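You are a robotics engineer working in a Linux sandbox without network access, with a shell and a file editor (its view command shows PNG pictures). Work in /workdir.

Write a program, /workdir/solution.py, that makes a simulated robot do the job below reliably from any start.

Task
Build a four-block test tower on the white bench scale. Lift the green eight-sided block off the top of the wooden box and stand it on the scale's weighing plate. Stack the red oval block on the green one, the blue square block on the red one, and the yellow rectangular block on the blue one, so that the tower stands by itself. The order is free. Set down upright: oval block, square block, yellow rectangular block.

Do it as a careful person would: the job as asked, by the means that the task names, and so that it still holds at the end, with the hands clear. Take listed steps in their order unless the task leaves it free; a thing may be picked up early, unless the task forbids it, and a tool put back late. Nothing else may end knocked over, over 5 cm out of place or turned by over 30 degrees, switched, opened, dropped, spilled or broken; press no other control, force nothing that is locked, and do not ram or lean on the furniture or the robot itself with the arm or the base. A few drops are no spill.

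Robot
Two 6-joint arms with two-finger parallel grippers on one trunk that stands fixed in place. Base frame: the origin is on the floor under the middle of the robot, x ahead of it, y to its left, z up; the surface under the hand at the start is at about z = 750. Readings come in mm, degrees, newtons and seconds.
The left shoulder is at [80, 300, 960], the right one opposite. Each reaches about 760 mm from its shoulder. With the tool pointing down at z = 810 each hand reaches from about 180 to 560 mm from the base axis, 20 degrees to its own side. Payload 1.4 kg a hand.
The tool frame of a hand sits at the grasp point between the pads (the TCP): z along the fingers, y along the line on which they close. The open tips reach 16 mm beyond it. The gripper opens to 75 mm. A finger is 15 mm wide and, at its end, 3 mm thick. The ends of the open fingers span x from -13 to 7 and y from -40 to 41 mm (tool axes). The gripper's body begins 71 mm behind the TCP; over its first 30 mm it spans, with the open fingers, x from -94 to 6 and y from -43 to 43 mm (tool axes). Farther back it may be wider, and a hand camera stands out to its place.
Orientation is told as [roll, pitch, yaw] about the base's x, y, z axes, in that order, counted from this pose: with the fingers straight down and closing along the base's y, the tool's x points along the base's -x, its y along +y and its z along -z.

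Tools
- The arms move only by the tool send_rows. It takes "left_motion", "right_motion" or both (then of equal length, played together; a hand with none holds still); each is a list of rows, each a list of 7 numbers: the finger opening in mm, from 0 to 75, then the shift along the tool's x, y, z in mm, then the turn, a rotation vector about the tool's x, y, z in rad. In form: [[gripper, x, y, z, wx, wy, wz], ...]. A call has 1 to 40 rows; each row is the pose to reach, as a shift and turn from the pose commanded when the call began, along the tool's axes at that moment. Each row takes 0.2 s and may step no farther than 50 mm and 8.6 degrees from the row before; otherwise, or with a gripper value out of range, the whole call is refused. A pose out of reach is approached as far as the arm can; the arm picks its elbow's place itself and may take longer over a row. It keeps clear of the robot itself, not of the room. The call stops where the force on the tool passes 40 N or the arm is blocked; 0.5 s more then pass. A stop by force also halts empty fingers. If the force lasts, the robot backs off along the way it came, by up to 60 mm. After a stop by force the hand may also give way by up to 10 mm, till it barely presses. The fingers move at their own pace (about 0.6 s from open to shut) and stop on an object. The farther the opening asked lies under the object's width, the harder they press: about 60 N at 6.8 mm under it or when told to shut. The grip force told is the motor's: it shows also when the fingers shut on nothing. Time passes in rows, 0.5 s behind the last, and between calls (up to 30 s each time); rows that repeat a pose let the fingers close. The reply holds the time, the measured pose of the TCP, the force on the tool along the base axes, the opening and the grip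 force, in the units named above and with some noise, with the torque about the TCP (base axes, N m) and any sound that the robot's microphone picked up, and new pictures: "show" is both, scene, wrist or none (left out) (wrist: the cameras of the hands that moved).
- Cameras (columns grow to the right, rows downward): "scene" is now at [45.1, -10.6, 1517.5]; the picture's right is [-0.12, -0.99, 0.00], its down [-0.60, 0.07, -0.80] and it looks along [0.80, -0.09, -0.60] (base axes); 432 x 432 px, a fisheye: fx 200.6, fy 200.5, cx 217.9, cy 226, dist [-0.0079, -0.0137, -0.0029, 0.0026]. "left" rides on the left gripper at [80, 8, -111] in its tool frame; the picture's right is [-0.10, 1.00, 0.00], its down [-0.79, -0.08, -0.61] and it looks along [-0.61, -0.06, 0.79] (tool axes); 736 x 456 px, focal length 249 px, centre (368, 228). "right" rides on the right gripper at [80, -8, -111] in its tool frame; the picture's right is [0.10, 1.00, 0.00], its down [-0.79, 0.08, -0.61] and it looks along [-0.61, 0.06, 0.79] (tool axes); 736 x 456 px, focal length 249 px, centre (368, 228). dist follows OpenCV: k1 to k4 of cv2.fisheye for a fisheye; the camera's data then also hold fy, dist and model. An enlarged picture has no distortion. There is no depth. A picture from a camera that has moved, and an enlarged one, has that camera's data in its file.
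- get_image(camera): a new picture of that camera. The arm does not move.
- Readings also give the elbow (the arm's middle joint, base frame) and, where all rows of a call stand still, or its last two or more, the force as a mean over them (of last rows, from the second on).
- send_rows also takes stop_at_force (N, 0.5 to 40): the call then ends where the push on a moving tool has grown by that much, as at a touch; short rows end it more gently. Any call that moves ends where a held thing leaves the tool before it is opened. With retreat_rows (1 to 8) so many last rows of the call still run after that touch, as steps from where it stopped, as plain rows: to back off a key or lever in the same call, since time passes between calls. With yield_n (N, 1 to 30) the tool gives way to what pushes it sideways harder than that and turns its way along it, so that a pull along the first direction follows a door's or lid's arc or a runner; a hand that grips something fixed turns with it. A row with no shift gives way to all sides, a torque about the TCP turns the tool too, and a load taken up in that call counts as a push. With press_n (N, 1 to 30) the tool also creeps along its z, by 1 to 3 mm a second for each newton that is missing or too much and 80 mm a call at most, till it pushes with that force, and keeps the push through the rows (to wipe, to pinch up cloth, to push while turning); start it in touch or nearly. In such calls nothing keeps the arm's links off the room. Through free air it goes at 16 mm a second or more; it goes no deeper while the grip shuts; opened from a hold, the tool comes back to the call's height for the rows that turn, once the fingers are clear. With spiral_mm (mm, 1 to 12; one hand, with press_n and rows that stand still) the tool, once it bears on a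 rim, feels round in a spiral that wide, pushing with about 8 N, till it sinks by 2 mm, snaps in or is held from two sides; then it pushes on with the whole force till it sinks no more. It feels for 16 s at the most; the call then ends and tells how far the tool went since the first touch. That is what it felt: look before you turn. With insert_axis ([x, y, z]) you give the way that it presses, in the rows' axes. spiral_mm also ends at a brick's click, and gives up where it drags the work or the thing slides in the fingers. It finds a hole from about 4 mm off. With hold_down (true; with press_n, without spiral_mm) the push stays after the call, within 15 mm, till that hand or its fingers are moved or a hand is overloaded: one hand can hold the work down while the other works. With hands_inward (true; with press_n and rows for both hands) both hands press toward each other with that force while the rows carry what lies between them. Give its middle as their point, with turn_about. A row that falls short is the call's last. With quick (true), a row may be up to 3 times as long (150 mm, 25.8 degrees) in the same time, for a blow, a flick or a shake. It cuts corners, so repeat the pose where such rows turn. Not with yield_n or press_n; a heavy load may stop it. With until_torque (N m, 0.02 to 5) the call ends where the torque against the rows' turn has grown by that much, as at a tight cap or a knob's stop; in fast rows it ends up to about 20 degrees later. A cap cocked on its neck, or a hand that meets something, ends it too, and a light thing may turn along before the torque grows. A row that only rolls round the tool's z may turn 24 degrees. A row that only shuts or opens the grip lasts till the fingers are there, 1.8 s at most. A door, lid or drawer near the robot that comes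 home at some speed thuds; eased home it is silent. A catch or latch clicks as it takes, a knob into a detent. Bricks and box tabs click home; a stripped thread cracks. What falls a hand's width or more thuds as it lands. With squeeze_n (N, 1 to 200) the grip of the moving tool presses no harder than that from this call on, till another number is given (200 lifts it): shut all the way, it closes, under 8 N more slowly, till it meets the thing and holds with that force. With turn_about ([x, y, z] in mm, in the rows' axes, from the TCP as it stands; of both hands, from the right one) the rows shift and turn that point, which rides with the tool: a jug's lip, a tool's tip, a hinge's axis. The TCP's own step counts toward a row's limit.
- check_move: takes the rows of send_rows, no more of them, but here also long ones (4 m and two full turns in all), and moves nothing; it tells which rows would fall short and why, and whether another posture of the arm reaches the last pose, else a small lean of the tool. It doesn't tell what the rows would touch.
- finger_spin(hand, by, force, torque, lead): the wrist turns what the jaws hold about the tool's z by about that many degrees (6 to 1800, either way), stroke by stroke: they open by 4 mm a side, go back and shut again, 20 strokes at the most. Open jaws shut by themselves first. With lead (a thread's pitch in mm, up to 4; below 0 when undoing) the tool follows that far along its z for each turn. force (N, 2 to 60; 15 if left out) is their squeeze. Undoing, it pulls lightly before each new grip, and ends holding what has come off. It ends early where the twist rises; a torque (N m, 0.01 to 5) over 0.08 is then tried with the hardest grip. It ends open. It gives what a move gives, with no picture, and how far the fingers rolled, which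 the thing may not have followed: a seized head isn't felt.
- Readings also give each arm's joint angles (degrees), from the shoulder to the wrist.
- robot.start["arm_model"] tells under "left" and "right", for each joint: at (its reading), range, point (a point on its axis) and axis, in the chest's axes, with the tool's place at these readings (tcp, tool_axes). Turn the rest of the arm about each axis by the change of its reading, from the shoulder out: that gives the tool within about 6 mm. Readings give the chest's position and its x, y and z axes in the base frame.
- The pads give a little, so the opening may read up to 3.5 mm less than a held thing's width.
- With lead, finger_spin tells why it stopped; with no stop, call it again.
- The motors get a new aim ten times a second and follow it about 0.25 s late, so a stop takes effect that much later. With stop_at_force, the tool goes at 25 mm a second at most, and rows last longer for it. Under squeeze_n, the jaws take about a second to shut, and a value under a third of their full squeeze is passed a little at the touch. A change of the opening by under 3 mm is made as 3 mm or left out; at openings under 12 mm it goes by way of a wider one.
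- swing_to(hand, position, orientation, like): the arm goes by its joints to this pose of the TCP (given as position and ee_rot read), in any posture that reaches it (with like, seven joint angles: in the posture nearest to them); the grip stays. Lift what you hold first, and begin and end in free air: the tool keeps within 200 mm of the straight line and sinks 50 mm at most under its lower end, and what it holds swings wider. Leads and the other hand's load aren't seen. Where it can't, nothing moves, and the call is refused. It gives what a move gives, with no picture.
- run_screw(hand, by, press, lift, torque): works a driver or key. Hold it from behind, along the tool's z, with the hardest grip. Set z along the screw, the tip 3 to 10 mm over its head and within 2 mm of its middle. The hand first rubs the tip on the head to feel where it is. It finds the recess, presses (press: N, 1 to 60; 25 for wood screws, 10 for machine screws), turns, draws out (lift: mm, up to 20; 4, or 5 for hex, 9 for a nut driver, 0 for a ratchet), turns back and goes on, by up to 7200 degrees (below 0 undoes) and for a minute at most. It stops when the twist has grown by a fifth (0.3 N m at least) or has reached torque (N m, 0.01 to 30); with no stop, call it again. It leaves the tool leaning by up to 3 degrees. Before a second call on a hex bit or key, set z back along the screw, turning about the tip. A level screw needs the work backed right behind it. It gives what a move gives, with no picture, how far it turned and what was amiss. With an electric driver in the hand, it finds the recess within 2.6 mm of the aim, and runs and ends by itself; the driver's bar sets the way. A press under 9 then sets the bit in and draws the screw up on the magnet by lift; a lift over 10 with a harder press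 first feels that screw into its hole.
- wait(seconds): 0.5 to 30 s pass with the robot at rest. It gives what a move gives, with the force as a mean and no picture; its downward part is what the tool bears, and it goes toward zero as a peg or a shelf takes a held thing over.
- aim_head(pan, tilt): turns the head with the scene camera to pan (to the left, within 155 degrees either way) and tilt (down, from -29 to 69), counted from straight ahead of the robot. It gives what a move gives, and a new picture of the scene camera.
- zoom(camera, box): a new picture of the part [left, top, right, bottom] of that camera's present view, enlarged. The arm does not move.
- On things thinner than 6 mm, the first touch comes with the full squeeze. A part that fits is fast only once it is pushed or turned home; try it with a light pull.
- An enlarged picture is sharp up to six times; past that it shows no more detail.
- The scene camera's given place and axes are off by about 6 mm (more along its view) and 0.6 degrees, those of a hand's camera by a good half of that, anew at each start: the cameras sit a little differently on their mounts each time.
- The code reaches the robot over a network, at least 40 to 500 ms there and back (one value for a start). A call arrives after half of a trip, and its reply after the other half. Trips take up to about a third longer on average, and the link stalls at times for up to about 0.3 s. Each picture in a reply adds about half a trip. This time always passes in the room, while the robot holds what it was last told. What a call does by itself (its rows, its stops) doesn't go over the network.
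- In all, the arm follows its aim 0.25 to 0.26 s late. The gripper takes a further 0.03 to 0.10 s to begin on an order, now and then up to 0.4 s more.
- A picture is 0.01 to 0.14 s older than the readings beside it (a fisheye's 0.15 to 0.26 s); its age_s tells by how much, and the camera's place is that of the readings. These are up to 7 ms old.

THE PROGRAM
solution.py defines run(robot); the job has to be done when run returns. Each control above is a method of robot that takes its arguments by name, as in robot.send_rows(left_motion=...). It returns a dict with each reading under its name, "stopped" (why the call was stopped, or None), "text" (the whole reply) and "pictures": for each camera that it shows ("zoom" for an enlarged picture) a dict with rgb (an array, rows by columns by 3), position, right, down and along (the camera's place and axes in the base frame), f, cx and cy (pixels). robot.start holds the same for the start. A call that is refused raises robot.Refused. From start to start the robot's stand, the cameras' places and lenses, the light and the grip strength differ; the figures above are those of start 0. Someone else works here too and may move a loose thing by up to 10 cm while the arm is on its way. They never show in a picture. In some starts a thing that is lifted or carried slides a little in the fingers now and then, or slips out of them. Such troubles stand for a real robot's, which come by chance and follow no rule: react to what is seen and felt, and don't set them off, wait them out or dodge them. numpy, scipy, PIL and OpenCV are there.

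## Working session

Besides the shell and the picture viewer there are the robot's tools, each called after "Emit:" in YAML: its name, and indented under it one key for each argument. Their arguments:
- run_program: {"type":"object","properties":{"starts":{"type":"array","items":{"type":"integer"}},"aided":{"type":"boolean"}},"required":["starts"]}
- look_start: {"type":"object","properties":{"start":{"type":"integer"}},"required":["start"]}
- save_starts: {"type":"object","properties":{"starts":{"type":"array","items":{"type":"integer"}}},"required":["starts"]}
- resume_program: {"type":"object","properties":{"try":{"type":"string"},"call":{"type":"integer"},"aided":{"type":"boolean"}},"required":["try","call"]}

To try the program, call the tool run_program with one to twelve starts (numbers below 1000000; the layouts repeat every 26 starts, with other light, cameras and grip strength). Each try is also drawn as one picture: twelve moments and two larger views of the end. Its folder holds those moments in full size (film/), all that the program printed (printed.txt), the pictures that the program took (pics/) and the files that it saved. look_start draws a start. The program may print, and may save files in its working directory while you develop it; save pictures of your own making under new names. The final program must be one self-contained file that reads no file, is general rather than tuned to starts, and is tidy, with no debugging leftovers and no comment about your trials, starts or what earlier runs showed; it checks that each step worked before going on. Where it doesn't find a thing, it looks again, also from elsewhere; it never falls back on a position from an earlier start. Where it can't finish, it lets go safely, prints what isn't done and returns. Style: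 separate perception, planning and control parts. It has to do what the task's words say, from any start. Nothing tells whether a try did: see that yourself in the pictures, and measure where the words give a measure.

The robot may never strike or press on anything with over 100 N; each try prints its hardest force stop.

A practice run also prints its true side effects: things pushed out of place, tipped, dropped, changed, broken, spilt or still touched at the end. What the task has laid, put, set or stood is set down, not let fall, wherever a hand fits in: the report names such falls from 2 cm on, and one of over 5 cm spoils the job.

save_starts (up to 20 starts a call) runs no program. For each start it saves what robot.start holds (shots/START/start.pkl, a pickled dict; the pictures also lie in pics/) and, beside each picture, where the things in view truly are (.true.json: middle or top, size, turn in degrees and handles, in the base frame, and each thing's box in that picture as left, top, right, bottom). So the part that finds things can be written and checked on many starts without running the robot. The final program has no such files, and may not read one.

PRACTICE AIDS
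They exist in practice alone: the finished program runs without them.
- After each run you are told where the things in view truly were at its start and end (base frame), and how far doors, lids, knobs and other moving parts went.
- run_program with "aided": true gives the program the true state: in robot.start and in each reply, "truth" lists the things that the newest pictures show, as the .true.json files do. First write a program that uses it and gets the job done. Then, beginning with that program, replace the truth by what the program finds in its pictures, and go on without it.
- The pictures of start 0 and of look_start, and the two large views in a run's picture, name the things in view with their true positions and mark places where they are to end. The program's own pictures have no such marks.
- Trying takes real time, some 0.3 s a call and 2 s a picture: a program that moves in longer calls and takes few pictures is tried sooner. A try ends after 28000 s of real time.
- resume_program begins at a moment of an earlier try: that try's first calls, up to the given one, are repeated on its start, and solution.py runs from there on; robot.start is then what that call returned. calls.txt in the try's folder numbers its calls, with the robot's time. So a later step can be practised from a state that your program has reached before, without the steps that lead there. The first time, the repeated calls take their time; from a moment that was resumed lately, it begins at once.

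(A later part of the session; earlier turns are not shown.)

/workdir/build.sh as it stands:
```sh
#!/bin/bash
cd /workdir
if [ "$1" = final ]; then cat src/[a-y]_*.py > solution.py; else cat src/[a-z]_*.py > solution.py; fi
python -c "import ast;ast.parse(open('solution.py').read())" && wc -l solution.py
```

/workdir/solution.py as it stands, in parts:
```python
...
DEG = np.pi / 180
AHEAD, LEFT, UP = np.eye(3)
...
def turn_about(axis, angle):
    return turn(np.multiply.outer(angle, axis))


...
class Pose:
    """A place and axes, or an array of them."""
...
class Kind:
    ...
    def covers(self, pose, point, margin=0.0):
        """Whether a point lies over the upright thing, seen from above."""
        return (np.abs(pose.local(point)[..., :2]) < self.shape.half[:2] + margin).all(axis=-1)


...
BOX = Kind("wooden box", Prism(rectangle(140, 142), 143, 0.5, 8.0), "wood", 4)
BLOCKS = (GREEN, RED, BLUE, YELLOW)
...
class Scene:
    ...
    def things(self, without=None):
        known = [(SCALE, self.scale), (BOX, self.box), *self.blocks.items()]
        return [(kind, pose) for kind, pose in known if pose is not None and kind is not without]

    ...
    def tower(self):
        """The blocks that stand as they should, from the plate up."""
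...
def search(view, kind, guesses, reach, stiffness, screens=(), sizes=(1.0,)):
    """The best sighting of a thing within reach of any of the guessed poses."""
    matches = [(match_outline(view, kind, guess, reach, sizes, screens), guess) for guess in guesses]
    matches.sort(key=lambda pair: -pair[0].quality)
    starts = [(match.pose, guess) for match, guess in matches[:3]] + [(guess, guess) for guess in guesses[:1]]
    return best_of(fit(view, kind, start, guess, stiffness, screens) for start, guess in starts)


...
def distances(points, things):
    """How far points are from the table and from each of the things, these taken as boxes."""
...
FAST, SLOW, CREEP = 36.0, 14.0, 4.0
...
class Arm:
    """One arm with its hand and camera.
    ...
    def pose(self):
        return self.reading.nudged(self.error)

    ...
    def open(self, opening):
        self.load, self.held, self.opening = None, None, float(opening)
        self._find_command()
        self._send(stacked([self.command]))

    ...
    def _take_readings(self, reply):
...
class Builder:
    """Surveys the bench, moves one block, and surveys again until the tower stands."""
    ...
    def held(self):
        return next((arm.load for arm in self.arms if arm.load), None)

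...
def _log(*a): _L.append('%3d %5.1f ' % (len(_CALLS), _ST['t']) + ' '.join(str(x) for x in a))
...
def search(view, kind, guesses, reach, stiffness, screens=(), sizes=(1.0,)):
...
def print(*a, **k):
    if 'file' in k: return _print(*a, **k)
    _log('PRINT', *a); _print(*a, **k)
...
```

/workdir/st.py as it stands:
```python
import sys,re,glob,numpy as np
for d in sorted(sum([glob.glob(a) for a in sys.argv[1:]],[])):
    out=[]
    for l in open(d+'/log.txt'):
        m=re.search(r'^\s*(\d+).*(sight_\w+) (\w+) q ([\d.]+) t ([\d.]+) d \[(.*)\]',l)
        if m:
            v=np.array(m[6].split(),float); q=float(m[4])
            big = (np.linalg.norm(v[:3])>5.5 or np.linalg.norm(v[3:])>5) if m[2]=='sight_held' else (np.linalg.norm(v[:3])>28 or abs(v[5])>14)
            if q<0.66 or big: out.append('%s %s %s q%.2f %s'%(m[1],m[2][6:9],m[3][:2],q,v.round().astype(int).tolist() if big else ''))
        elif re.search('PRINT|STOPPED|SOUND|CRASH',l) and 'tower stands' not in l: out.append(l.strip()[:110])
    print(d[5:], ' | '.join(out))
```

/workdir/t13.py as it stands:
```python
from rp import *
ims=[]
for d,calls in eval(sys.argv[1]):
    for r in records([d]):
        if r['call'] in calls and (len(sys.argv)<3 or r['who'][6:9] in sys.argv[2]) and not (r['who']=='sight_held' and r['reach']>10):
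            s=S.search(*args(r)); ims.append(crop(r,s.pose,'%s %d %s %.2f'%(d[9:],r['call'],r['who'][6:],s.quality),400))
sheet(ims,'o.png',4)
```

Emit:
run_program:
  starts: [101,102,103,104,105,106,107,108]

```text
start 101: the program ran to its end; ended at 288 s after 191 calls; force stops 0; side effects: none; picture: runs/009_start101/film.png
truly, at the start (base frame, mm): octagon block middle [544.0, -3.0, 913.0], turned -90.0 degrees; bench scale pan top [538.0, -200.0, 768.0], turned -90.0 degrees; oval block middle [500.0, 200.0, 770.0], turned -90.0 degrees; square block middle [380.0, -40.0, 764.0], turned -90.0 degrees; rectangle block middle [400.0, 150.0, 770.0], turned -90.0 degrees; bench scale tare button middle [434.0, -255.0, 769.0], slid to -0.0 (shut 0.0, open 2.0); bench scale middle [520.0, -200.0, 759.0], turned -90.0 degrees; sliding lid middle [552.0, 101.0, 829.0], slid to -0.0 (shut 0.0, open 120.0); clover block middle [530.0, 38.0, 814.0], turned -4.0 degrees; hexagon block middle [525.0, 42.0, 776.0], turned -70.0 degrees; diamond block middle [537.0, -11.0, 819.0], turned -40.0 degrees; shape sorter box middle [568.0, 42.0, 821.0], turned -74.0 degrees; mobile phone middle [677.0, -445.0, 754.0], turned -94.0 degrees; pentagon block middle [611.0, 48.0, 779.0], turned -54.0 degrees; round peg middle [485.0, -640.0, 784.0], turned -90.0 degrees; triangle block middle [618.0, 19.0, 779.0], turned -40.0 degrees
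truly, at the end (base frame, mm): octagon block middle [541.0, -199.0, 788.0], turned -118.0 degrees; bench scale pan top [538.0, -200.0, 768.0], turned -90.0 degrees; oval block middle [543.0, -199.0, 828.0], turned -76.0 degrees; square block middle [541.0, -200.0, 868.0], turned 135.0 degrees; rectangle block middle [542.0, -197.0, 908.0], turned -75.0 degrees; bench scale tare button middle [434.0, -255.0, 769.0], slid to -0.0 (shut 0.0, open 2.0); round peg middle [485.0, -640.0, 784.0], turned -90.0 degrees; square peg middle [485.0, -690.0, 784.0], turned -90.0 degrees; bench scale middle [520.0, -200.0, 759.0], turned -90.0 degrees; sorting tray middle [450.0, -700.0, 762.0], turned -90.0 degrees; hexagonal peg middle [485.0, -740.0, 784.0], turned -90.0 degrees; sliding lid middle [552.0, 101.0, 829.0], slid to -0.0 (shut 0.0, open 120.0); mobile phone middle [677.0, -445.0, 754.0], turned -94.0 degrees; clover block middle [530.0, 38.0, 814.0], turned -4.0 degrees; hexagon block middle [525.0, 42.0, 776.0], turned -70.0 degrees
truly, parts that move: bench scale tare button slides from 0 (shut) to 2 (open) mm: -0 at the start, -0 to -0 on the way, -0 at the end; sliding lid slides from 0 (shut) to 120 (open) mm: -0 at the start, -0 to -0 on the way, -0 at the end
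The tower stands: green, red, blue and yellow on the scale.

start 102: the program ran to its end; ended at 356 s after 216 calls; force stops 0; side effects: none; picture: runs/009_start102/film.png
truly, at the start (base frame, mm): octagon block middle [544.0, -3.0, 913.0], turned -90.0 degrees; bench scale pan top [538.0, -200.0, 768.0], turned -90.0 degrees; oval block middle [500.0, 200.0, 770.0], turned -90.0 degrees; square block middle [380.0, -40.0, 764.0], turned -90.0 degrees; rectangle block middle [400.0, 150.0, 770.0], turned -90.0 degrees; bench scale tare button middle [434.0, -255.0, 769.0], slid to -0.0 (shut 0.0, open 2.0); bench scale middle [520.0, -200.0, 759.0], turned -90.0 degrees; sliding lid middle [552.0, 101.0, 829.0], slid to -0.0 (shut 0.0, open 120.0); clover block middle [530.0, 38.0, 814.0], turned -4.0 degrees; hexagon block middle [525.0, 42.0, 776.0], turned -70.0 degrees; diamond block middle [537.0, -11.0, 819.0], turned -40.0 degrees; shape sorter box middle [568.0, 42.0, 821.0], turned -74.0 degrees; mobile phone middle [677.0, -445.0, 754.0], turned -94.0 degrees; round peg middle [485.0, -640.0, 784.0], turned -90.0 degrees; triangle block middle [618.0, 19.0, 779.0], turned -40.0 degrees; sorting tray middle [450.0, -700.0, 762.0], turned -90.0 degrees
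truly, at the end (base frame, mm): octagon block middle [541.0, -200.0, 788.0], turned -117.0 degrees; bench scale pan top [538.0, -200.0, 768.0], turned -90.0 degrees; oval block middle [543.0, -199.0, 828.0], turned -73.0 degrees; square block middle [541.0, -203.0, 868.0], turned 136.0 degrees; rectangle block middle [541.0, -200.0, 908.0], turned -73.0 degrees; bench scale tare button middle [434.0, -255.0, 769.0], slid to -0.0 (shut 0.0, open 2.0); round peg middle [485.0, -640.0, 784.0], turned -90.0 degrees; bench scale middle [520.0, -200.0, 759.0], turned -90.0 degrees; square peg middle [485.0, -690.0, 784.0], turned -90.0 degrees; sorting tray middle [450.0, -700.0, 762.0], turned -90.0 degrees; mobile phone middle [677.0, -445.0, 754.0], turned -94.0 degrees; hexagonal peg middle [485.0, -740.0, 784.0], turned -90.0 degrees; sliding lid middle [552.0, 101.0, 829.0], slid to -0.0 (shut 0.0, open 120.0); clover block middle [530.0, 38.0, 814.0], turned -4.0 degrees
truly, parts that move: bench scale tare button slides from 0 (shut) to 2 (open) mm: -0 at the start, -0 to -0 on the way, -0 at the end; sliding lid slides from 0 (shut) to 120 (open) mm: -0 at the start, -0 to -0 on the way, -0 at the end
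The tower stands: green, red, blue and yellow on the scale.

start 103: the program ran to its end; ended at 293 s after 200 calls; force stops 0; side effects: none; picture: runs/009_start103/film.png
truly, at the start (base frame, mm): octagon block middle [544.0, -3.0, 913.0], turned -90.0 degrees; bench scale pan top [538.0, -200.0, 768.0], turned -90.0 degrees; oval block middle [500.0, 200.0, 770.0], turned -90.0 degrees; square block middle [380.0, -40.0, 764.0], turned -90.0 degrees; rectangle block middle [400.0, 150.0, 770.0], turned -90.0 degrees; bench scale tare button middle [434.0, -255.0, 769.0], slid to -0.0 (shut 0.0, open 2.0); bench scale middle [520.0, -200.0, 759.0], turned -90.0 degrees; sliding lid middle [552.0, 101.0, 829.0], slid to -0.0 (shut 0.0, open 120.0); clover block middle [530.0, 38.0, 814.0], turned -4.0 degrees; hexagon block middle [525.0, 42.0, 776.0], turned -70.0 degrees; diamond block middle [537.0, -11.0, 819.0], turned -40.0 degrees; shape sorter box middle [568.0, 42.0, 821.0], turned -74.0 degrees; mobile phone middle [677.0, -445.0, 754.0], turned -94.0 degrees; pentagon block middle [611.0, 48.0, 779.0], turned -54.0 degrees; round peg middle [485.0, -640.0, 784.0], turned -90.0 degrees; triangle block middle [618.0, 19.0, 779.0], turned -40.0 degrees
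truly, at the end (base frame, mm): octagon block middle [540.0, -198.0, 788.0], turned -115.0 degrees; bench scale pan top [538.0, -200.0, 768.0], turned -90.0 degrees; oval block middle [542.0, -198.0, 828.0], turned -72.0 degrees; square block middle [540.0, -199.0, 868.0], turned 136.0 degrees; rectangle block middle [543.0, -197.0, 908.0], turned -72.0 degrees; bench scale tare button middle [434.0, -255.0, 769.0], slid to -0.0 (shut 0.0, open 2.0); round peg middle [485.0, -640.0, 784.0], turned -90.0 degrees; bench scale middle [520.0, -200.0, 759.0], turned -90.0 degrees; square peg middle [485.0, -690.0, 784.0], turned -90.0 degrees; sorting tray middle [450.0, -700.0, 762.0], turned -90.0 degrees; hexagonal peg middle [485.0, -740.0, 784.0], turned -90.0 degrees; mobile phone middle [677.0, -445.0, 754.0], turned -94.0 degrees; sliding lid middle [552.0, 101.0, 829.0], slid to -0.0 (shut 0.0, open 120.0)
truly, parts that move: bench scale tare button slides from 0 (shut) to 2 (open) mm: -0 at the start, -0 to -0 on the way, -0 at the end; sliding lid slides from 0 (shut) to 120 (open) mm: -0 at the start, -0 to -0 on the way, -0 at the end
The tower stands: green, red, blue and yellow on the scale.

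start 104: the program ran to its end; ended at 319 s after 217 calls; force stops 0; side effects: none; picture: runs/009_start104/film.png
truly, at the start (base frame, mm): octagon block middle [594.0, 47.0, 913.0], turned -90.0 degrees; bench scale pan top [588.0, -150.0, 768.0], turned -90.0 degrees; oval block middle [550.0, 250.0, 770.0], turned -90.0 degrees; square block middle [430.0, 10.0, 764.0], turned -90.0 degrees; rectangle block middle [450.0, 200.0, 770.0], turned -90.0 degrees; sliding lid middle [602.0, 151.0, 829.0], slid to -0.0 (shut 0.0, open 120.0); bench scale middle [570.0, -150.0, 759.0], turned -90.0 degrees; clover block middle [580.0, 88.0, 814.0], turned -4.0 degrees; hexagon block middle [575.0, 92.0, 776.0], turned -70.0 degrees; shape sorter box middle [618.0, 92.0, 821.0], turned -74.0 degrees; diamond block middle [587.0, 39.0, 819.0], turned -40.0 degrees; round peg middle [535.0, -590.0, 784.0], turned -90.0 degrees; mobile phone middle [727.0, -395.0, 754.0], turned -94.0 degrees; square peg middle [535.0, -640.0, 784.0], turned -90.0 degrees; sorting tray middle [500.0, -650.0, 762.0], turned -90.0 degrees; hexagonal peg middle [535.0, -690.0, 784.0], turned -90.0 degrees
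truly, at the end (base frame, mm): octagon block middle [590.0, -150.0, 788.0], turned -71.0 degrees; bench scale pan top [588.0, -150.0, 768.0], turned -90.0 degrees; oval block middle [591.0, -150.0, 828.0], turned -74.0 degrees; square block middle [590.0, -150.0, 868.0], turned 105.0 degrees; rectangle block middle [593.0, -148.0, 908.0], turned -74.0 degrees; bench scale tare button middle [484.0, -205.0, 769.0], slid to -0.0 (shut 0.0, open 2.0); sorting tray middle [500.0, -650.0, 762.0], turned -90.0 degrees; hexagonal peg middle [535.0, -690.0, 784.0], turned -90.0 degrees; sliding lid middle [602.0, 151.0, 829.0], slid to -0.0 (shut 0.0, open 120.0); bench scale middle [570.0, -150.0, 759.0], turned -90.0 degrees; clover block middle [580.0, 88.0, 814.0], turned -4.0 degrees; hexagon block middle [575.0, 92.0, 776.0], turned -70.0 degrees
truly, parts that move: sliding lid slides from 0 (shut) to 120 (open) mm: -0 at the start, -0 to -0 on the way, -0 at the end; bench scale tare button slides from 0 (shut) to 2 (open) mm: -0 at the start, -0 to -0 on the way, -0 at the end
The tower stands: green, red, blue and yellow on the scale.

start 105: the program ran to its end; ended at 332 s after 219 calls; force stops 0; side effects: none; picture: runs/009_start105/film.png
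truly, at the start (base frame, mm): octagon block middle [544.0, 47.0, 913.0], turned -90.0 degrees; bench scale pan top [538.0, -150.0, 768.0], turned -90.0 degrees; oval block middle [500.0, 250.0, 770.0], turned -90.0 degrees; square block middle [380.0, 10.0, 764.0], turned -90.0 degrees; rectangle block middle [400.0, 200.0, 770.0], turned -90.0 degrees; bench scale tare button middle [434.0, -205.0, 769.0], slid to -0.0 (shut 0.0, open 2.0); sliding lid middle [552.0, 151.0, 829.0], slid to -0.0 (shut 0.0, open 120.0); bench scale middle [520.0, -150.0, 759.0], turned -90.0 degrees; clover block middle [530.0, 88.0, 814.0], turned -4.0 degrees; hexagon block middle [525.0, 92.0, 776.0], turned -70.0 degrees; shape sorter box middle [568.0, 92.0, 821.0], turned -74.0 degrees; diamond block middle [537.0, 39.0, 819.0], turned -40.0 degrees; round peg middle [485.0, -590.0, 784.0], turned -90.0 degrees; mobile phone middle [677.0, -395.0, 754.0], turned -94.0 degrees; square peg middle [485.0, -640.0, 784.0], turned -90.0 degrees; sorting tray middle [450.0, -650.0, 762.0], turned -90.0 degrees
truly, at the end (base frame, mm): octagon block middle [542.0, -148.0, 788.0], turned -118.0 degrees; bench scale pan top [538.0, -150.0, 768.0], turned -90.0 degrees; oval block middle [543.0, -147.0, 828.0], turned -75.0 degrees; square block middle [542.0, -150.0, 868.0], turned 135.0 degrees; rectangle block middle [545.0, -148.0, 908.0], turned -74.0 degrees; round peg middle [485.0, -590.0, 784.0], turned -90.0 degrees; bench scale tare button middle [434.0, -205.0, 769.0], slid to -0.0 (shut 0.0, open 2.0); square peg middle [485.0, -640.0, 784.0], turned -90.0 degrees; sorting tray middle [450.0, -650.0, 762.0], turned -90.0 degrees; hexagonal peg middle [485.0, -690.0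, 784.0], turned -90.0 degrees; sliding lid middle [552.0, 151.0, 829.0], slid to -0.0 (shut 0.0, open 120.0); bench scale middle [520.0, -150.0, 759.0], turned -90.0 degrees; mobile phone middle [677.0, -395.0, 754.0], turned -94.0 degrees; clover block middle [530.0, 88.0, 814.0], turned -4.0 degrees; hexagon block middle [525.0, 92.0, 776.0], turned -70.0 degrees; peg board middle [670.0, -650.0, 765.0], turned -90.0 degrees
truly, parts that move: bench scale tare button slides from 0 (shut) to 2 (open) mm: -0 at the start, -0 to -0 on the way, -0 at the end; sliding lid slides from 0 (shut) to 120 (open) mm: -0 at the start, -0 to -0 on the way, -0 at the end
The tower stands: green, red, blue and yellow on the scale.

start 106: the program ran to its end; ended at 331 s after 188 calls; force stops 0; side effects: none; picture: runs/009_start106/film.png
truly, at the start (base frame, mm): octagon block middle [544.0, -53.0, 913.0], turned -90.0 degrees; bench scale pan top [538.0, -250.0, 768.0], turned -90.0 degrees; oval block middle [500.0, 150.0, 770.0], turned -90.0 degrees; square block middle [380.0, -90.0, 764.0], turned -90.0 degrees; rectangle block middle [400.0, 100.0, 770.0], turned -90.0 degrees; bench scale tare button middle [434.0, -305.0, 769.0], slid to -0.0 (shut 0.0, open 2.0); bench scale middle [520.0, -250.0, 759.0], turned -90.0 degrees; diamond block middle [537.0, -61.0, 819.0], turned -40.0 degrees; sliding lid middle [552.0, 51.0, 829.0], slid to -0.0 (shut 0.0, open 120.0); network plug middle [672.0, 347.0, 776.0], turned -100.0 degrees; round power plug middle [668.0, 371.0, 771.0], turned -100.0 degrees; clover block middle [530.0, -12.0, 814.0], turned -4.0 degrees; star block middle [581.0, -47.0, 779.0], turned -59.0 degrees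; shape sorter box middle [568.0, -8.0, 821.0], turned -74.0 degrees; hexagon block middle [525.0, -8.0, 776.0], turned -70.0 degrees; trapezoid block middle [598.0, 40.0, 779.0], turned 106.0 degrees
truly, at the end (base frame, mm): octagon block middle [541.0, -250.0, 788.0], turned -133.0 degrees; bench scale pan top [538.0, -250.0, 768.0], turned -90.0 degrees; oval block middle [543.0, -251.0, 828.0], turned -89.0 degrees; square block middle [542.0, -253.0, 868.0], turned 122.0 degrees; rectangle block middle [545.0, -251.0, 908.0], turned -89.0 degrees; bench scale tare button middle [434.0, -305.0, 769.0], slid to -0.0 (shut 0.0, open 2.0); bench scale middle [520.0, -250.0, 759.0], turned -90.0 degrees; round peg middle [485.0, -690.0, 784.0], turned -90.0 degrees; round power plug middle [668.0, 371.0, 771.0], turned -100.0 degrees; square peg middle [485.0, -740.0, 784.0], turned -90.0 degrees; network plug middle [672.0, 347.0, 776.0], turned -100.0 degrees; sorting tray middle [450.0, -750.0, 762.0], turned -90.0 degrees; mobile phone middle [677.0, -495.0, 754.0], turned -94.0 degrees; diamond block middle [537.0, -61.0, 819.0], turned -40.0 degrees; hexagonal peg middle [485.0, -790.0, 784.0], turned -90.0 degrees
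truly, parts that move: bench scale tare button slides from 0 (shut) to 2 (open) mm: -0 at the start, -0 to -0 on the way, -0 at the end; sliding lid slides from 0 (shut) to 120 (open) mm: -0 at the start, -0 to -0 on the way, -0 at the end
The tower stands: green, red, blue and yellow on the scale.

start 107: the program ran to its end; ended at 307 s after 225 calls; force stops 0; side effects: none; picture: runs/009_start107/film.png
truly, at the start (base frame, mm): octagon block middle [544.0, -3.0, 913.0], turned -90.0 degrees; bench scale pan top [538.0, -200.0, 768.0], turned -90.0 degrees; oval block middle [500.0, 200.0, 770.0], turned -90.0 degrees; square block middle [380.0, -40.0, 764.0], turned -90.0 degrees; rectangle block middle [400.0, 150.0, 770.0], turned -90.0 degrees; bench scale tare button middle [434.0, -255.0, 769.0], slid to -0.0 (shut 0.0, open 2.0); bench scale middle [520.0, -200.0, 759.0], turned -90.0 degrees; sliding lid middle [552.0, 101.0, 829.0], slid to -0.0 (shut 0.0, open 120.0); clover block middle [530.0, 38.0, 814.0], turned -4.0 degrees; hexagon block middle [525.0, 42.0, 776.0], turned -70.0 degrees; diamond block middle [537.0, -11.0, 819.0], turned -40.0 degrees; shape sorter box middle [568.0, 42.0, 821.0], turned -74.0 degrees; mobile phone middle [677.0, -445.0, 754.0], turned -94.0 degrees; round peg middle [485.0, -640.0, 784.0], turned -90.0 degrees; triangle block middle [618.0, 19.0, 779.0], turned -40.0 degrees; sorting tray middle [450.0, -700.0, 762.0], turned -90.0 degrees
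truly, at the end (base frame, mm): octagon block middle [540.0, -200.0, 788.0], turned -117.0 degrees; bench scale pan top [538.0, -200.0, 768.0], turned -90.0 degrees; oval block middle [542.0, -201.0, 828.0], turned -74.0 degrees; square block middle [540.0, -201.0, 868.0], turned 136.0 degrees; rectangle block middle [541.0, -198.0, 908.0], turned -73.0 degrees; bench scale tare button middle [434.0, -255.0, 769.0], slid to -0.0 (shut 0.0, open 2.0); bench scale middle [520.0, -200.0, 759.0], turned -90.0 degrees; round peg middle [485.0, -640.0, 784.0], turned -90.0 degrees; square peg middle [485.0, -690.0, 784.0], turned -90.0 degrees; sorting tray middle [450.0, -700.0, 762.0], turned -90.0 degrees; mobile phone middle [677.0, -445.0, 754.0], turned -94.0 degrees; sliding lid middle [552.0, 101.0, 829.0], slid to -0.0 (shut 0.0, open 120.0); hexagonal peg middle [485.0, -740.0, 784.0], turned -90.0 degrees
truly, parts that move: bench scale tare button slides from 0 (shut) to 2 (open) mm: -0 at the start, -0 to -0 on the way, -0 at the end; sliding lid slides from 0 (shut) to 120 (open) mm: -0 at the start, -0 to -0 on the way, -0 at the end
The tower stands: green, red, blue and yellow on the scale.

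start 108: the program ran to its end; ended at 361 s after 239 calls; force stops 0; side effects: none; picture: runs/009_start108/film.png
truly, at the start (base frame, mm): octagon block middle [594.0, 47.0, 913.0], turned -90.0 degrees; bench scale pan top [588.0, -150.0, 768.0], turned -90.0 degrees; oval block middle [550.0, 250.0, 770.0], turned -90.0 degrees; square block middle [430.0, 10.0, 764.0], turned -90.0 degrees; rectangle block middle [450.0, 200.0, 770.0], turned -90.0 degrees; bench scale tare button middle [484.0, -205.0, 769.0], slid to -0.0 (shut 0.0, open 2.0); bench scale middle [570.0, -150.0, 759.0], turned -90.0 degrees; sliding lid middle [602.0, 151.0, 829.0], slid to -0.0 (shut 0.0, open 120.0); clover block middle [580.0, 88.0, 814.0], turned -4.0 degrees; shape sorter box middle [618.0, 92.0, 821.0], turned -74.0 degrees; diamond block middle [587.0, 39.0, 819.0], turned -40.0 degrees; round peg middle [535.0, -590.0, 784.0], turned -90.0 degrees; mobile phone middle [727.0, -395.0, 754.0], turned -94.0 degrees; square peg middle [535.0, -640.0, 784.0], turned -90.0 degrees; sorting tray middle [500.0, -650.0, 762.0], turned -90.0 degrees; hexagonal peg middle [535.0, -690.0, 784.0], turned -90.0 degrees
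truly, at the end (base frame, mm): octagon block middle [589.0, -150.0, 788.0], turned -75.0 degrees; bench scale pan top [588.0, -150.0, 768.0], turned -90.0 degrees; oval block middle [591.0, -150.0, 828.0], turned -76.0 degrees; square block middle [588.0, -152.0, 868.0], turned 119.0 degrees; rectangle block middle [591.0, -151.0, 908.0], turned -75.0 degrees; bench scale tare button middle [484.0, -205.0, 769.0], slid to -0.0 (shut 0.0, open 2.0); square peg middle [535.0, -640.0, 784.0], turned -90.0 degrees; sorting tray middle [500.0, -650.0, 762.0], turned -90.0 degrees; hexagonal peg middle [535.0, -690.0, 784.0], turned -90.0 degrees; sliding lid middle [602.0, 151.0, 829.0], slid to -0.0 (shut 0.0, open 120.0); bench scale middle [570.0, -150.0, 759.0], turned -90.0 degrees; mobile phone middle [727.0, -395.0, 754.0], turned -94.0 degrees
truly, parts that move: bench scale tare button slides from 0 (shut) to 2 (open) mm: -0 at the start, -0 to -0 on the way, -0 at the end; sliding lid slides from 0 (shut) to 120 (open) mm: -0 at the start, -0 to -0 on the way, -0 at the end
The tower stands: green, red, blue and yellow on the scale.
```

```bash
cd /workdir && ./build.sh final && cp solution.py good1.py && python st.py 'runs/009_*'; python - <<'E'
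import glob,re,numpy as np
for d in sorted(glob.glob('runs/00[6-9]_*')):
    last={}; moved=None; out=[]; widths=[]
    for l in open(d+'/log.txt'):
        m=re.search(r'GRASP (\w+)',l)
        if m: last.pop(m[1],None); widths=[]
        if '   seen' in l:
            for k,v in re.findall(r'(\w+) \[([^\]]*)\]',l):
                p=np.array(v.split(),float)
                if k in last and np.linalg.norm(p-last[k])>4: out.append('%s %s'%(k,(p-last[k]).round()))
                last[k]=p
    if out: print(d,out)
E
cat runs/009_start101/printed.txt; ls runs/009_start101
```

```text
1425 solution.py
009_start101 
009_start102 13 res gr q0.94 [4, 12, 4, 1, -1, 41]
009_start103 
009_start104 13 res gr q0.90 [-8, -4, 3, 1, 0, 38]
009_start105 
009_start106 84 res gr q0.93 [-2, -2, -5, -1, 3, -45] | 173 hel ye q0.90 [0, 0, -3, 0, -6, 0]
009_start107 13 res gr q0.90 [3, 20, 16, 1, -6, 41]
009_start108 94 res gr q0.92 [4, -8, 0, 0, -1, -46]
runs/007_start8 ['white [6. 0. 0.]']
The tower stands: green, red, blue and yellow on the scale.
calls.pkl
calls.txt
film
film.png
fits.jpg
log.txt
pics
printed.txt
searches.pkl
solution.py
```

```bash
cd /workdir && cat > src/zz_faults.py <<'E'

# ---- development: fault injection ----
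_FAULTS = __FAULTS__
_F = {}
def _rng():
    return _F['rng']
_binit = Builder.__init__
def _binit1(self, robot):
    _binit(self, robot)
    _F['rng'] = np.random.default_rng(int(abs(np.sum(robot.start['pictures']['scene']['position'])) * 1000))
    _F['b'] = self; _F['grasps'] = 0; _F['plans'] = 0; _F['legs'] = 0
    _F['todo'] = {(name, int(_rng().integers(1, 8))) for name in _FAULTS}
    _log('FAULTS', _F['todo'])
Builder.__init__ = _binit1
def _due(name, n):
    if (name, n) in _F['todo']:
        _F['todo'].remove((name, n)); return True
_grasp2 = Arm.grasp
def _grasp3(self, kind, held):
    _grasp2(self, kind, held); _F['grasps'] += 1; _F['legs'] = 0
Arm.grasp = _grasp3
def _drop(arm):
    _log('PRINT FAULT drop', arm.load.colour, (arm.pose @ arm.held).p.round())
    r = arm.robot.send_rows(**{arm.side + '_motion': [[75, 0, 0, 0, 0, 0, 0]] * 3 + [[0, 0, 0, 0, 0, 0, 0]] * 6})
    arm.command = None
    arm._take_readings(r)
_move2 = Arm._move
def _move3(self, goal, pace):
    _move2(self, goal, pace)
    if self.load:
        _F['legs'] += 1
        if _F['legs'] == 1 and _due('lift', _F['grasps']): _drop(self)
        if _F['legs'] == 2 and _due('carry', _F['grasps']): _drop(self)
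        if _F['legs'] >= 3 and pace == SLOW and _due('late', _F['grasps']): _drop(self)
        if _F['legs'] >= 2 and _rng().random() < 0.4 and _due('slide', _F['grasps']):
            up = self.pose.R[2] * _rng().uniform(3, 10); a = _rng().uniform(-15, 15)
            self.held = Pose(self.held.p + up * [1, 0, 1], turn_about(LEFT, a * DEG) @ self.held.R)
            _log('PRINT FAULT slide', self.load.colour, up, '%.0f' % a)
Arm._move = _move3
_plan2 = plan_move
def plan_move(arms, scene, *a):
    _F['plans'] += 1
    kind = BLOCKS[len(scene.tower())]
    if kind in scene.blocks and _due('moved', _F['plans']):
        for _ in range(200):
            p = scene.blocks[kind]; w = _rng().uniform(0, 6.28); s = np.array([np.cos(w), np.sin(w), 0]) * _rng().uniform(15, 100)
            q = Pose(p.p + s, turn_about(UP, _rng().uniform(-.6, .6)) @ p.R)
            if (BOX.covers(scene.box, q.p, -20) if p.p[2] > 880 else q.p[0] > scene.front_edge + 30 and distances(q.p, scene.things(without=kind))[1:].min() > 45):
                scene.blocks[kind] = q; _log('PRINT FAULT moved', kind.colour, s); break
    return _plan2(arms, scene, *a)
E
cat > build.sh <<'E'
#!/bin/bash
cd /workdir
if [ "$1" = final ]; then cat src/[a-y]_*.py > solution.py; else cat src/[a-z]_*.py > solution.py; fi
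if [ "$1" = faults ]; then sed "s/__FAULTS__/'$2'.split(',')/" src/zz_faults.py >> solution.py; fi
python -c "import ast;ast.parse(open('solution.py').read())" && wc -l solution.py
E
./build.sh faults lift,slide,slide,slide,moved,moved
```

```text
1574 solution.py
```

Emit:
run_program:
  starts: [200,201,202,203,204]
  aided: true

```text
start 200: the program ran to its end; ended at 397 s after 258 calls; force stops 0; side effects: none; picture: runs/010_start200/film.png
truly, at the start (base frame, mm): octagon block middle [544.0, -53.0, 913.0], turned -90.0 degrees; bench scale pan top [538.0, -250.0, 768.0], turned -90.0 degrees; oval block middle [500.0, 150.0, 770.0], turned -90.0 degrees; square block middle [380.0, -90.0, 764.0], turned -90.0 degrees; rectangle block middle [400.0, 100.0, 770.0], turned -90.0 degrees; bench scale tare button middle [434.0, -305.0, 769.0], slid to -0.0 (shut 0.0, open 2.0); bench scale middle [520.0, -250.0, 759.0], turned -90.0 degrees; diamond block middle [537.0, -61.0, 819.0], turned -40.0 degrees; sliding lid middle [552.0, 51.0, 829.0], slid to -0.0 (shut 0.0, open 120.0); network plug middle [672.0, 347.0, 776.0], turned -100.0 degrees; round power plug middle [668.0, 371.0, 771.0], turned -100.0 degrees; parallelogram block middle [535.0, -49.0, 779.0], turned -70.0 degrees; clover block middle [530.0, -12.0, 814.0], turned -4.0 degrees; star block middle [581.0, -47.0, 779.0], turned -59.0 degrees; shape sorter box middle [568.0, -8.0, 821.0], turned -74.0 degrees; hexagon block middle [525.0, -8.0, 776.0], turned -70.0 degrees
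truly, at the end (base frame, mm): octagon block middle [541.0, -253.0, 788.0], turned -136.0 degrees; bench scale pan top [538.0, -250.0, 768.0], turned -90.0 degrees; oval block middle [544.0, -254.0, 828.0], turned -92.0 degrees; square block middle [543.0, -252.0, 868.0], turned 61.0 degrees; rectangle block middle [541.0, -252.0, 908.0], turned -93.0 degrees; bench scale tare button middle [434.0, -305.0, 769.0], slid to -0.0 (shut 0.0, open 2.0); bench scale middle [520.0, -250.0, 759.0], turned -90.0 degrees; round peg middle [485.0, -690.0, 784.0], turned -90.0 degrees; round power plug middle [668.0, 371.0, 771.0], turned -100.0 degrees; network plug middle [672.0, 347.0, 776.0], turned -100.0 degrees; square peg middle [485.0, -740.0, 784.0], turned -90.0 degrees; sorting tray middle [450.0, -750.0, 762.0], turned -90.0 degrees; mobile phone middle [677.0, -495.0, 754.0], turned -94.0 degrees; diamond block middle [537.0, -61.0, 819.0], turned -40.0 degrees; hexagonal peg middle [485.0, -790.0, 784.0], turned -90.0 degrees
truly, parts that move: bench scale tare button slides from 0 (shut) to 2 (open) mm: -0 at the start, -0 to -0 on the way, -0 at the end; sliding lid slides from 0 (shut) to 120 (open) mm: -0 at the start, -0 to -0 on the way, -0 at the end
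the blue square block is not where it was expected
the blue square block has slipped from the fingers
the blue square block is not where it was expected
The tower stands: green, red, blue and yellow on the scale.

start 201: the program ran to its end; ended at 477 s after 295 calls; force stops 0; side effects: none; picture: runs/010_start201/film.png
truly, at the start (base frame, mm): octagon block middle [544.0, -3.0, 913.0], turned -90.0 degrees; bench scale pan top [538.0, -200.0, 768.0], turned -90.0 degrees; oval block middle [500.0, 200.0, 770.0], turned -90.0 degrees; square block middle [380.0, -40.0, 764.0], turned -90.0 degrees; rectangle block middle [400.0, 150.0, 770.0], turned -90.0 degrees; bench scale tare button middle [434.0, -255.0, 769.0], slid to -0.0 (shut 0.0, open 2.0); bench scale middle [520.0, -200.0, 759.0], turned -90.0 degrees; sliding lid middle [552.0, 101.0, 829.0], slid to -0.0 (shut 0.0, open 120.0); clover block middle [530.0, 38.0, 814.0], turned -4.0 degrees; hexagon block middle [525.0, 42.0, 776.0], turned -70.0 degrees; diamond block middle [537.0, -11.0, 819.0], turned -40.0 degrees; shape sorter box middle [568.0, 42.0, 821.0], turned -74.0 degrees; mobile phone middle [677.0, -445.0, 754.0], turned -94.0 degrees; pentagon block middle [611.0, 48.0, 779.0], turned -54.0 degrees; round peg middle [485.0, -640.0, 784.0], turned -90.0 degrees; triangle block middle [618.0, 19.0, 779.0], turned -40.0 degrees
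truly, at the end (base frame, mm): octagon block middle [541.0, -199.0, 788.0], turned -121.0 degrees; bench scale pan top [538.0, -200.0, 768.0], turned -90.0 degrees; oval block middle [543.0, -199.0, 828.0], turned -77.0 degrees; square block middle [540.0, -201.0, 868.0], turned 135.0 degrees; rectangle block middle [542.0, -199.0, 908.0], turned -61.0 degrees; bench scale tare button middle [434.0, -255.0, 769.0], slid to -0.0 (shut 0.0, open 2.0); round peg middle [485.0, -640.0, 784.0], turned -90.0 degrees; square peg middle [485.0, -690.0, 784.0], turned -90.0 degrees; bench scale middle [520.0, -200.0, 759.0], turned -90.0 degrees; sorting tray middle [450.0, -700.0, 762.0], turned -90.0 degrees; hexagonal peg middle [485.0, -740.0, 784.0], turned -90.0 degrees; mobile phone middle [677.0, -445.0, 754.0], turned -94.0 degrees; sliding lid middle [552.0, 101.0, 829.0], slid to -0.0 (shut 0.0, open 120.0); clover block middle [530.0, 38.0, 814.0], turned -4.0 degrees; hexagon block middle [525.0, 42.0, 776.0], turned -70.0 degrees
truly, parts that move: bench scale tare button slides from 0 (shut) to 2 (open) mm: -0 at the start, -0 to -0 on the way, -0 at the end; sliding lid slides from 0 (shut) to 120 (open) mm: -0 at the start, -0 to -0 on the way, -0 at the end
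the blue square block is not where it was expected
the right hand does not get to its place
the yellow rectangular block has slipped from the fingers
The tower stands: green, red, blue and yellow on the scale.

start 202: the program ran to its end; ended at 389 s after 205 calls; force stops 0; side effects: none; picture: runs/010_start202/film.png
truly, at the start (base frame, mm): octagon block middle [544.0, -53.0, 913.0], turned -90.0 degrees; bench scale pan top [538.0, -250.0, 768.0], turned -90.0 degrees; oval block middle [500.0, 150.0, 770.0], turned -90.0 degrees; square block middle [380.0, -90.0, 764.0], turned -90.0 degrees; rectangle block middle [400.0, 100.0, 770.0], turned -90.0 degrees; bench scale tare button middle [434.0, -305.0, 769.0], slid to -0.0 (shut 0.0, open 2.0); bench scale middle [520.0, -250.0, 759.0], turned -90.0 degrees; diamond block middle [537.0, -61.0, 819.0], turned -40.0 degrees; sliding lid middle [552.0, 51.0, 829.0], slid to -0.0 (shut 0.0, open 120.0); round power plug middle [668.0, 371.0, 771.0], turned -100.0 degrees; clover block middle [530.0, -12.0, 814.0], turned -4.0 degrees; star block middle [581.0, -47.0, 779.0], turned -59.0 degrees; shape sorter box middle [568.0, -8.0, 821.0], turned -74.0 degrees; hexagon block middle [525.0, -8.0, 776.0], turned -70.0 degrees; trapezoid block middle [598.0, 40.0, 779.0], turned 106.0 degrees; triangle block middle [618.0, -31.0, 779.0], turned -40.0 degrees
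truly, at the end (base frame, mm): octagon block middle [540.0, -250.0, 788.0], turned -133.0 degrees; bench scale pan top [538.0, -250.0, 768.0], turned -90.0 degrees; oval block middle [543.0, -250.0, 828.0], turned -89.0 degrees; square block middle [541.0, -252.0, 868.0], turned 121.0 degrees; rectangle block middle [545.0, -252.0, 908.0], turned 180.0 degrees; bench scale tare button middle [434.0, -305.0, 769.0], slid to -0.0 (shut 0.0, open 2.0); bench scale middle [520.0, -250.0, 759.0], turned -90.0 degrees; round peg middle [485.0, -690.0, 784.0], turned -90.0 degrees; square peg middle [485.0, -740.0, 784.0], turned -90.0 degrees; round power plug middle [668.0, 371.0, 771.0], turned -100.0 degrees; sorting tray middle [450.0, -750.0, 762.0], turned -90.0 degrees; mobile phone middle [677.0, -495.0, 754.0], turned -94.0 degrees; hexagonal peg middle [485.0, -790.0, 784.0], turned -90.0 degrees; diamond block middle [537.0, -61.0, 819.0], turned -40.0 degrees; sliding lid middle [552.0, 51.0, 829.0], slid to -0.0 (shut 0.0, open 120.0)
truly, parts that move: bench scale tare button slides from 0 (shut) to 2 (open) mm: -0 at the start, -0 to -0 on the way, -0 at the end; sliding lid slides from 0 (shut) to 120 (open) mm: -0 at the start, -0 to -0 on the way, -0 at the end
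the right hand has no room at the blue square block
The tower stands: green, red, blue and yellow on the scale.

start 203: the program ran to its end; ended at 449 s after 260 calls; force stops 0; side effects: none; picture: runs/010_start203/film.png
truly, at the start (base frame, mm): octagon block middle [544.0, -3.0, 913.0], turned -90.0 degrees; bench scale pan top [538.0, -200.0, 768.0], turned -90.0 degrees; oval block middle [500.0, 200.0, 770.0], turned -90.0 degrees; square block middle [380.0, -40.0, 764.0], turned -90.0 degrees; rectangle block middle [400.0, 150.0, 770.0], turned -90.0 degrees; bench scale tare button middle [434.0, -255.0, 769.0], slid to -0.0 (shut 0.0, open 2.0); bench scale middle [520.0, -200.0, 759.0], turned -90.0 degrees; sliding lid middle [552.0, 101.0, 829.0], slid to -0.0 (shut 0.0, open 120.0); clover block middle [530.0, 38.0, 814.0], turned -4.0 degrees; hexagon block middle [525.0, 42.0, 776.0], turned -70.0 degrees; diamond block middle [537.0, -11.0, 819.0], turned -40.0 degrees; shape sorter box middle [568.0, 42.0, 821.0], turned -74.0 degrees; mobile phone middle [677.0, -445.0, 754.0], turned -94.0 degrees; pentagon block middle [611.0, 48.0, 779.0], turned -54.0 degrees; round peg middle [485.0, -640.0, 784.0], turned -90.0 degrees; triangle block middle [618.0, 19.0, 779.0], turned -40.0 degrees
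truly, at the end (base frame, mm): octagon block middle [541.0, -200.0, 788.0], turned -121.0 degrees; bench scale pan top [538.0, -200.0, 768.0], turned -90.0 degrees; oval block middle [543.0, -201.0, 828.0], turned -63.0 degrees; square block middle [540.0, -200.0, 868.0], turned 135.0 degrees; rectangle block middle [541.0, -197.0, 908.0], turned -77.0 degrees; bench scale tare button middle [434.0, -255.0, 769.0], slid to -0.0 (shut 0.0, open 2.0); round peg middle [485.0, -640.0, 784.0], turned -90.0 degrees; bench scale middle [520.0, -200.0, 759.0], turned -90.0 degrees; square peg middle [485.0, -690.0, 784.0], turned -90.0 degrees; sorting tray middle [450.0, -700.0, 762.0], turned -90.0 degrees; mobile phone middle [677.0, -445.0, 754.0], turned -94.0 degrees; sliding lid middle [552.0, 101.0, 829.0], slid to -0.0 (shut 0.0, open 120.0); hexagonal peg middle [485.0, -740.0, 784.0], turned -90.0 degrees; clover block middle [530.0, 38.0, 814.0], turned -4.0 degrees
truly, parts that move: bench scale tare button slides from 0 (shut) to 2 (open) mm: -0 at the start, -0 to -0 on the way, -0 at the end; sliding lid slides from 0 (shut) to 120 (open) mm: -0 at the start, -0 to -0 on the way, -0 at the end
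the red oval block has slipped from the fingers
The tower stands: green, red, blue and yellow on the scale.

start 204: the program ran to its end; ended at 341 s after 226 calls; force stops 0; side effects: none; picture: runs/010_start204/film.png
truly, at the start (base frame, mm): octagon block middle [544.0, -53.0, 913.0], turned -90.0 degrees; bench scale pan top [538.0, -250.0, 768.0], turned -90.0 degrees; oval block middle [500.0, 150.0, 770.0], turned -90.0 degrees; square block middle [380.0, -90.0, 764.0], turned -90.0 degrees; rectangle block middle [400.0, 100.0, 770.0], turned -90.0 degrees; bench scale tare button middle [434.0, -305.0, 769.0], slid to -0.0 (shut 0.0, open 2.0); bench scale middle [520.0, -250.0, 759.0], turned -90.0 degrees; diamond block middle [537.0, -61.0, 819.0], turned -40.0 degrees; sliding lid middle [552.0, 51.0, 829.0], slid to -0.0 (shut 0.0, open 120.0); network plug middle [672.0, 347.0, 776.0], turned -100.0 degrees; round power plug middle [668.0, 371.0, 771.0], turned -100.0 degrees; clover block middle [530.0, -12.0, 814.0], turned -4.0 degrees; star block middle [581.0, -47.0, 779.0], turned -59.0 degrees; shape sorter box middle [568.0, -8.0, 821.0], turned -74.0 degrees; hexagon block middle [525.0, -8.0, 776.0], turned -70.0 degrees; trapezoid block middle [598.0, 40.0, 779.0], turned 106.0 degrees
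truly, at the end (base frame, mm): octagon block middle [539.0, -250.0, 788.0], turned -133.0 degrees; bench scale pan top [538.0, -250.0, 768.0], turned -90.0 degrees; oval block middle [540.0, -251.0, 828.0], turned -91.0 degrees; square block middle [539.0, -252.0, 868.0], turned 134.0 degrees; rectangle block middle [541.0, -250.0, 908.0], turned -76.0 degrees; bench scale tare button middle [434.0, -305.0, 769.0], slid to -0.0 (shut 0.0, open 2.0); bench scale middle [520.0, -250.0, 759.0], turned -90.0 degrees; round peg middle [485.0, -690.0, 784.0], turned -90.0 degrees; square peg middle [485.0, -740.0, 784.0], turned -90.0 degrees; round power plug middle [668.0, 371.0, 771.0], turned -100.0 degrees; sorting tray middle [450.0, -750.0, 762.0], turned -90.0 degrees; network plug middle [672.0, 347.0, 776.0], turned -100.0 degrees; mobile phone middle [677.0, -495.0, 754.0], turned -94.0 degrees; hexagonal peg middle [485.0, -790.0, 784.0], turned -90.0 degrees; diamond block middle [537.0, -61.0, 819.0], turned -40.0 degrees; sliding lid middle [552.0, 51.0, 829.0], slid to -0.0 (shut 0.0, open 120.0)
truly, parts that move: bench scale tare button slides from 0 (shut) to 2 (open) mm: -0 at the start, -0 to -0 on the way, -0 at the end; sliding lid slides from 0 (shut) to 120 (open) mm: -0 at the start, -0 to -0 on the way, -0 at the end
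the blue square block has slipped from the fingers
the yellow rectangular block is not where it was expected
The tower stands: green, red, blue and yellow on the scale.
```

```bash
cd /workdir && for s in 200 201 202 203 204; do echo == $s; grep -A3 "PRINT FAULT [sm]" runs/010_start$s/log.txt | grep "FAULT\|sight_held\|sight_rest" | cut -c1-110; grep "   true" runs/010_start$s/log.txt | tail -1 | grep -o " t[0-9]*" | tr -d '\n'; echo; grep RELEASE runs/010_start$s/log.txt | awk '{printf "%s %s; ", $4, $(NF>0?0:0)}' | grep -o "y-\?[0-9.]* t[0-9]*" | awk '{printf "%s ",$2}'; echo; done; grep -B12 "does not get" runs/010_start201/log.txt | sed 's/F \[[^]]*\]//' | cut -c1-130
```

```text
== 200
 27  37.0 PRINT FAULT slide green [-5.3 -0.  -7.5] 0
 29  39.2    sight_held green q 0.56 t 0.72 d [-1.3  0.2 -4.5 -0.1 -0.7  0.1]
 29  39.2    sight_held green q 0.90 t 0.72 d [ -0.8   0.3 -12.3  -0.5   0.2   0.2]
113 153.4 PRINT FAULT moved blue [34.2 54.1  0. ]
147 217.8 PRINT FAULT moved blue [14.4 41.9  0. ]
150 229.0    sight_resting blue q 0.24 t 0.41 d [ 17.6 -47.1 -20.1  -0.3   0.4 -27. ]
 t t0 t0 t0 t0 t0 t0
t1 t0 t0 t93 t2 t2 
== 201
 59  89.2 PRINT FAULT slide red [-2.5  0.  -5.7] 14
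 62  92.0    sight_held red q 0.47 t 0.90 d [-4.2  1.5 -3.  -0.  -0.8  0. ]
111 163.4 PRINT FAULT moved blue [47.6 14.9  0. ]
153 236.8 PRINT FAULT moved blue [-17.7 -18.9   0. ]
156 247.5    sight_resting blue q 0.98 t 0.93 d [ 18.7  16.5  -2.3   0.1  -0.2 -26.1]
166 265.1 PRINT FAULT slide blue [-2.5 -0.  -5.6] 15
167 265.1    sight_held blue q 0.57 t 1.00 d [-1.9  3.  -5.  -1.2 -1.1 -0.1]
167 265.1    sight_held blue q 0.98 t 0.98 d [-1.   1.5 -4.3 -9.5 -7.9  0. ]
 t t0 t0 t0 t0 t0 t0
t1 t1 t1 t91 t92 t1 t2 
== 202
 93 167.2 PRINT FAULT slide red [-4.9  0.  -7. ] 9
 94 167.2    sight_held red q 0.36 t 0.57 d [ 0.1 -1.5 -0.9  0.2  0.4 -0.1]
 94 167.2    sight_held red q 0.92 t 0.96 d [-1.8 -0.3 -8.1 -0.3 -9.1  0.1]
 94 167.2    sight_resting green q 0.93 t 0.89 d [ 0.   0.   0.   0.2  1.  -0.7]
107 184.4 PRINT FAULT moved blue [-27.3 -27.2   0. ]
172 323.6 PRINT FAULT moved yellow [ 5.2 45.9  0. ]
 t t0 t0 t0 t0 t0 t0
t0 t2 t0 t91 t4 t1 
== 203
110 189.6 PRINT FAULT slide red [-4.2  0.  -6.1] -12
112 191.6    sight_held red q 0.62 t 0.94 d [-3.8 -2.2 -3.5 -1.8  3.1  0.1]
112 191.6    sight_held red q 0.96 t 0.96 d [-1.2 -0.1 -6.6 -5.8  9.8  0. ]
129 212.5 PRINT FAULT moved blue [33.  16.2  0. ]
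144 244.6 PRINT FAULT slide blue [-1.7 -0.  -3.7] -5
146 246.2    sight_held blue q 0.96 t 0.89 d [-1.7  1.  -4.4  0.8  2.5  0. ]
160 266.2 PRINT FAULT moved blue [-11.7  26.9   0. ]
163 277.3    sight_resting blue q 0.97 t 0.91 d [ 27.3 -27.   -1.7   0.2  -2.4  32.5]
 t t0 t0 t0 t0 t0 t0
t1 t1 t1 t90 t90 t8 t5 
== 204
116 159.9 PRINT FAULT slide blue [-1.7 -0.  -4.8] 14
118 161.1    sight_held blue q 0.66 t 1.00 d [-1.7  0.9 -4.9 -0.1 -0.4 -0.1]
185 273.8 PRINT FAULT moved yellow [37.9 69.3  0. ]
 t t0 t0 t0 t0 t0 t0
t1 t0 t0 t91 t0 t2 
202 327.8   move r 14.0 [ 525. -202.  875.] off [-0.9  0.6 -1.2 -0.1  0.4 -0.2] w 27.6  TRUE [534.0, -205.0, 876.0] y135.0 t3
203 327.8    sight_held blue q 0.98 t 0.85 d [-0.1 -0.1 -0.  -0.   0.  -0. ]
203 327.8    sight_resting red q 0.81 t 0.71 d [-2.6 -3.3 -0.  -0.   0.1  0.7]
204 329.6   move r 14.0 [ 526. -202.  875.] off [ 0.7 -0.1 -0.3 -0.2 -0.5  0. ] w 27.6  TRUE [533.0, -209.0, 876.0] y135.0 t3
205 329.6    sight_held blue q 0.99 t 0.86 d [ 0.  0. -0.  0. -0. -0.]
205 329.6    sight_resting red q 0.90 t 0.69 d [-3.9 -2.9  0.6  0.1  0.2 -0.9]
206 331.4   move r 14.0 [ 526. -203.  876.] off [-0.1 -0.8 -0.2 -0.1 -0.1 -0.4] w 27.6  TRUE [528.0, -212.0, 877.0] y135.0 t3
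207 331.4    sight_held blue q 0.99 t 0.79 d [-0.1 -0.1 -0.   0.   0.  -0. ]
207 331.4    sight_resting red q 0.86 t 0.57 d [-2.5 -1.8  1.4 -0.1 -0.2 -3.2]
208 333.2   move r 14.0 [ 524. -203.  877.] off [-1.4 -0.5  0.7  0.1  0.1 -0.3] w 27.6  TRUE [524.0, -214.0, 879.0] y135.0 t3
209 333.2    sight_held blue q 0.99 t 0.83 d [ 0.   0.1  0.  -0.   0.  -0. ]
209 333.2    sight_resting red q 0.86 t 0.46 d [-4.7 -3.8  1.8  0.   0.3 -1.5]
209 333.2 PRINT the right hand does not get to its place
```

```bash
cd /workdir && awk '$1>=190 && $1<=202' runs/010_start201/log.txt | grep "sight_rest\|move\|PLAN" | sed 's/F \[[^]]*\]//' | cut -c1-130; python t13.py "(('runs/010_start201',range(192,210)),)" res
```

```text
190 305.5   move r 14.0 [389. -39. 776.] off [-0.3  0.8  0.8  0.1 -0.   0.2] w 57.7  
191 305.5    sight_resting blue q 0.99 t 1.00 d [-0.8  0.1  0.5  0.  -0.  -0.1]
193 309.7   move r 14.0 [389. -42. 807.] off [-0.6 -1.  -1.5 -0.3  0.3  0.1] w 27.6  TRUE [401.0, -48.0, 797.0] y-138.0 t90
194 312.2   move r 36.0 [389. -42. 942.] off [ 0.7 -0.6 -0.7  0.  -0.   0.1] w 27.6  TRUE [401.0, -48.0, 932.0] y-138.0 t90
195 320.0   move r 36.0 [ 466. -216.  943.] off [-0.2 -0.7  0.3 -0.2  0.1  0. ] w 27.6  TRUE [480.0, -214.0, 951.0] y135.0 t2
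196 321.7   move r 36.0 [ 523. -202.  903.] off [-1.5  0.7 -4.4 -0.2  0.7  0.2] w 27.6  TRUE [538.0, -203.0, 911.0] y135.0 t3
197 321.7    sight_resting red q 0.68 t 0.92 d [-5.9 -3.8 -2.6 -0.9  1.2 25.8]
198 324.0   move r 14.0 [ 526. -204.  885.] off [ 0.8 -1.5 -0.8  0.1  0.1 -0.2] w 27.6  TRUE [536.0, -205.0, 890.0] y135.0 t3
199 324.0    sight_resting red q 0.70 t 0.99 d [ 0.1 -2.2 -4.7  0.2 -0.3 -2.7]
200 325.8   move r 14.0 [ 525. -201.  886.] off [-0.8  0.9 -0.2 -0.   0.4 -0. ] w 27.6  TRUE [535.0, -205.0, 887.0] y135.0 t3
201 325.8    sight_resting red q 0.82 t 0.98 d [-0.9 -0.2 -0.1  0.   0.  -1.8]
202 327.8   move r 14.0 [ 525. -202.  875.] off [-0.9  0.6 -1.2 -0.1  0.4 -0.2] w 27.6  TRUE [534.0, -205.0, 876.0] y135.0 t3
```

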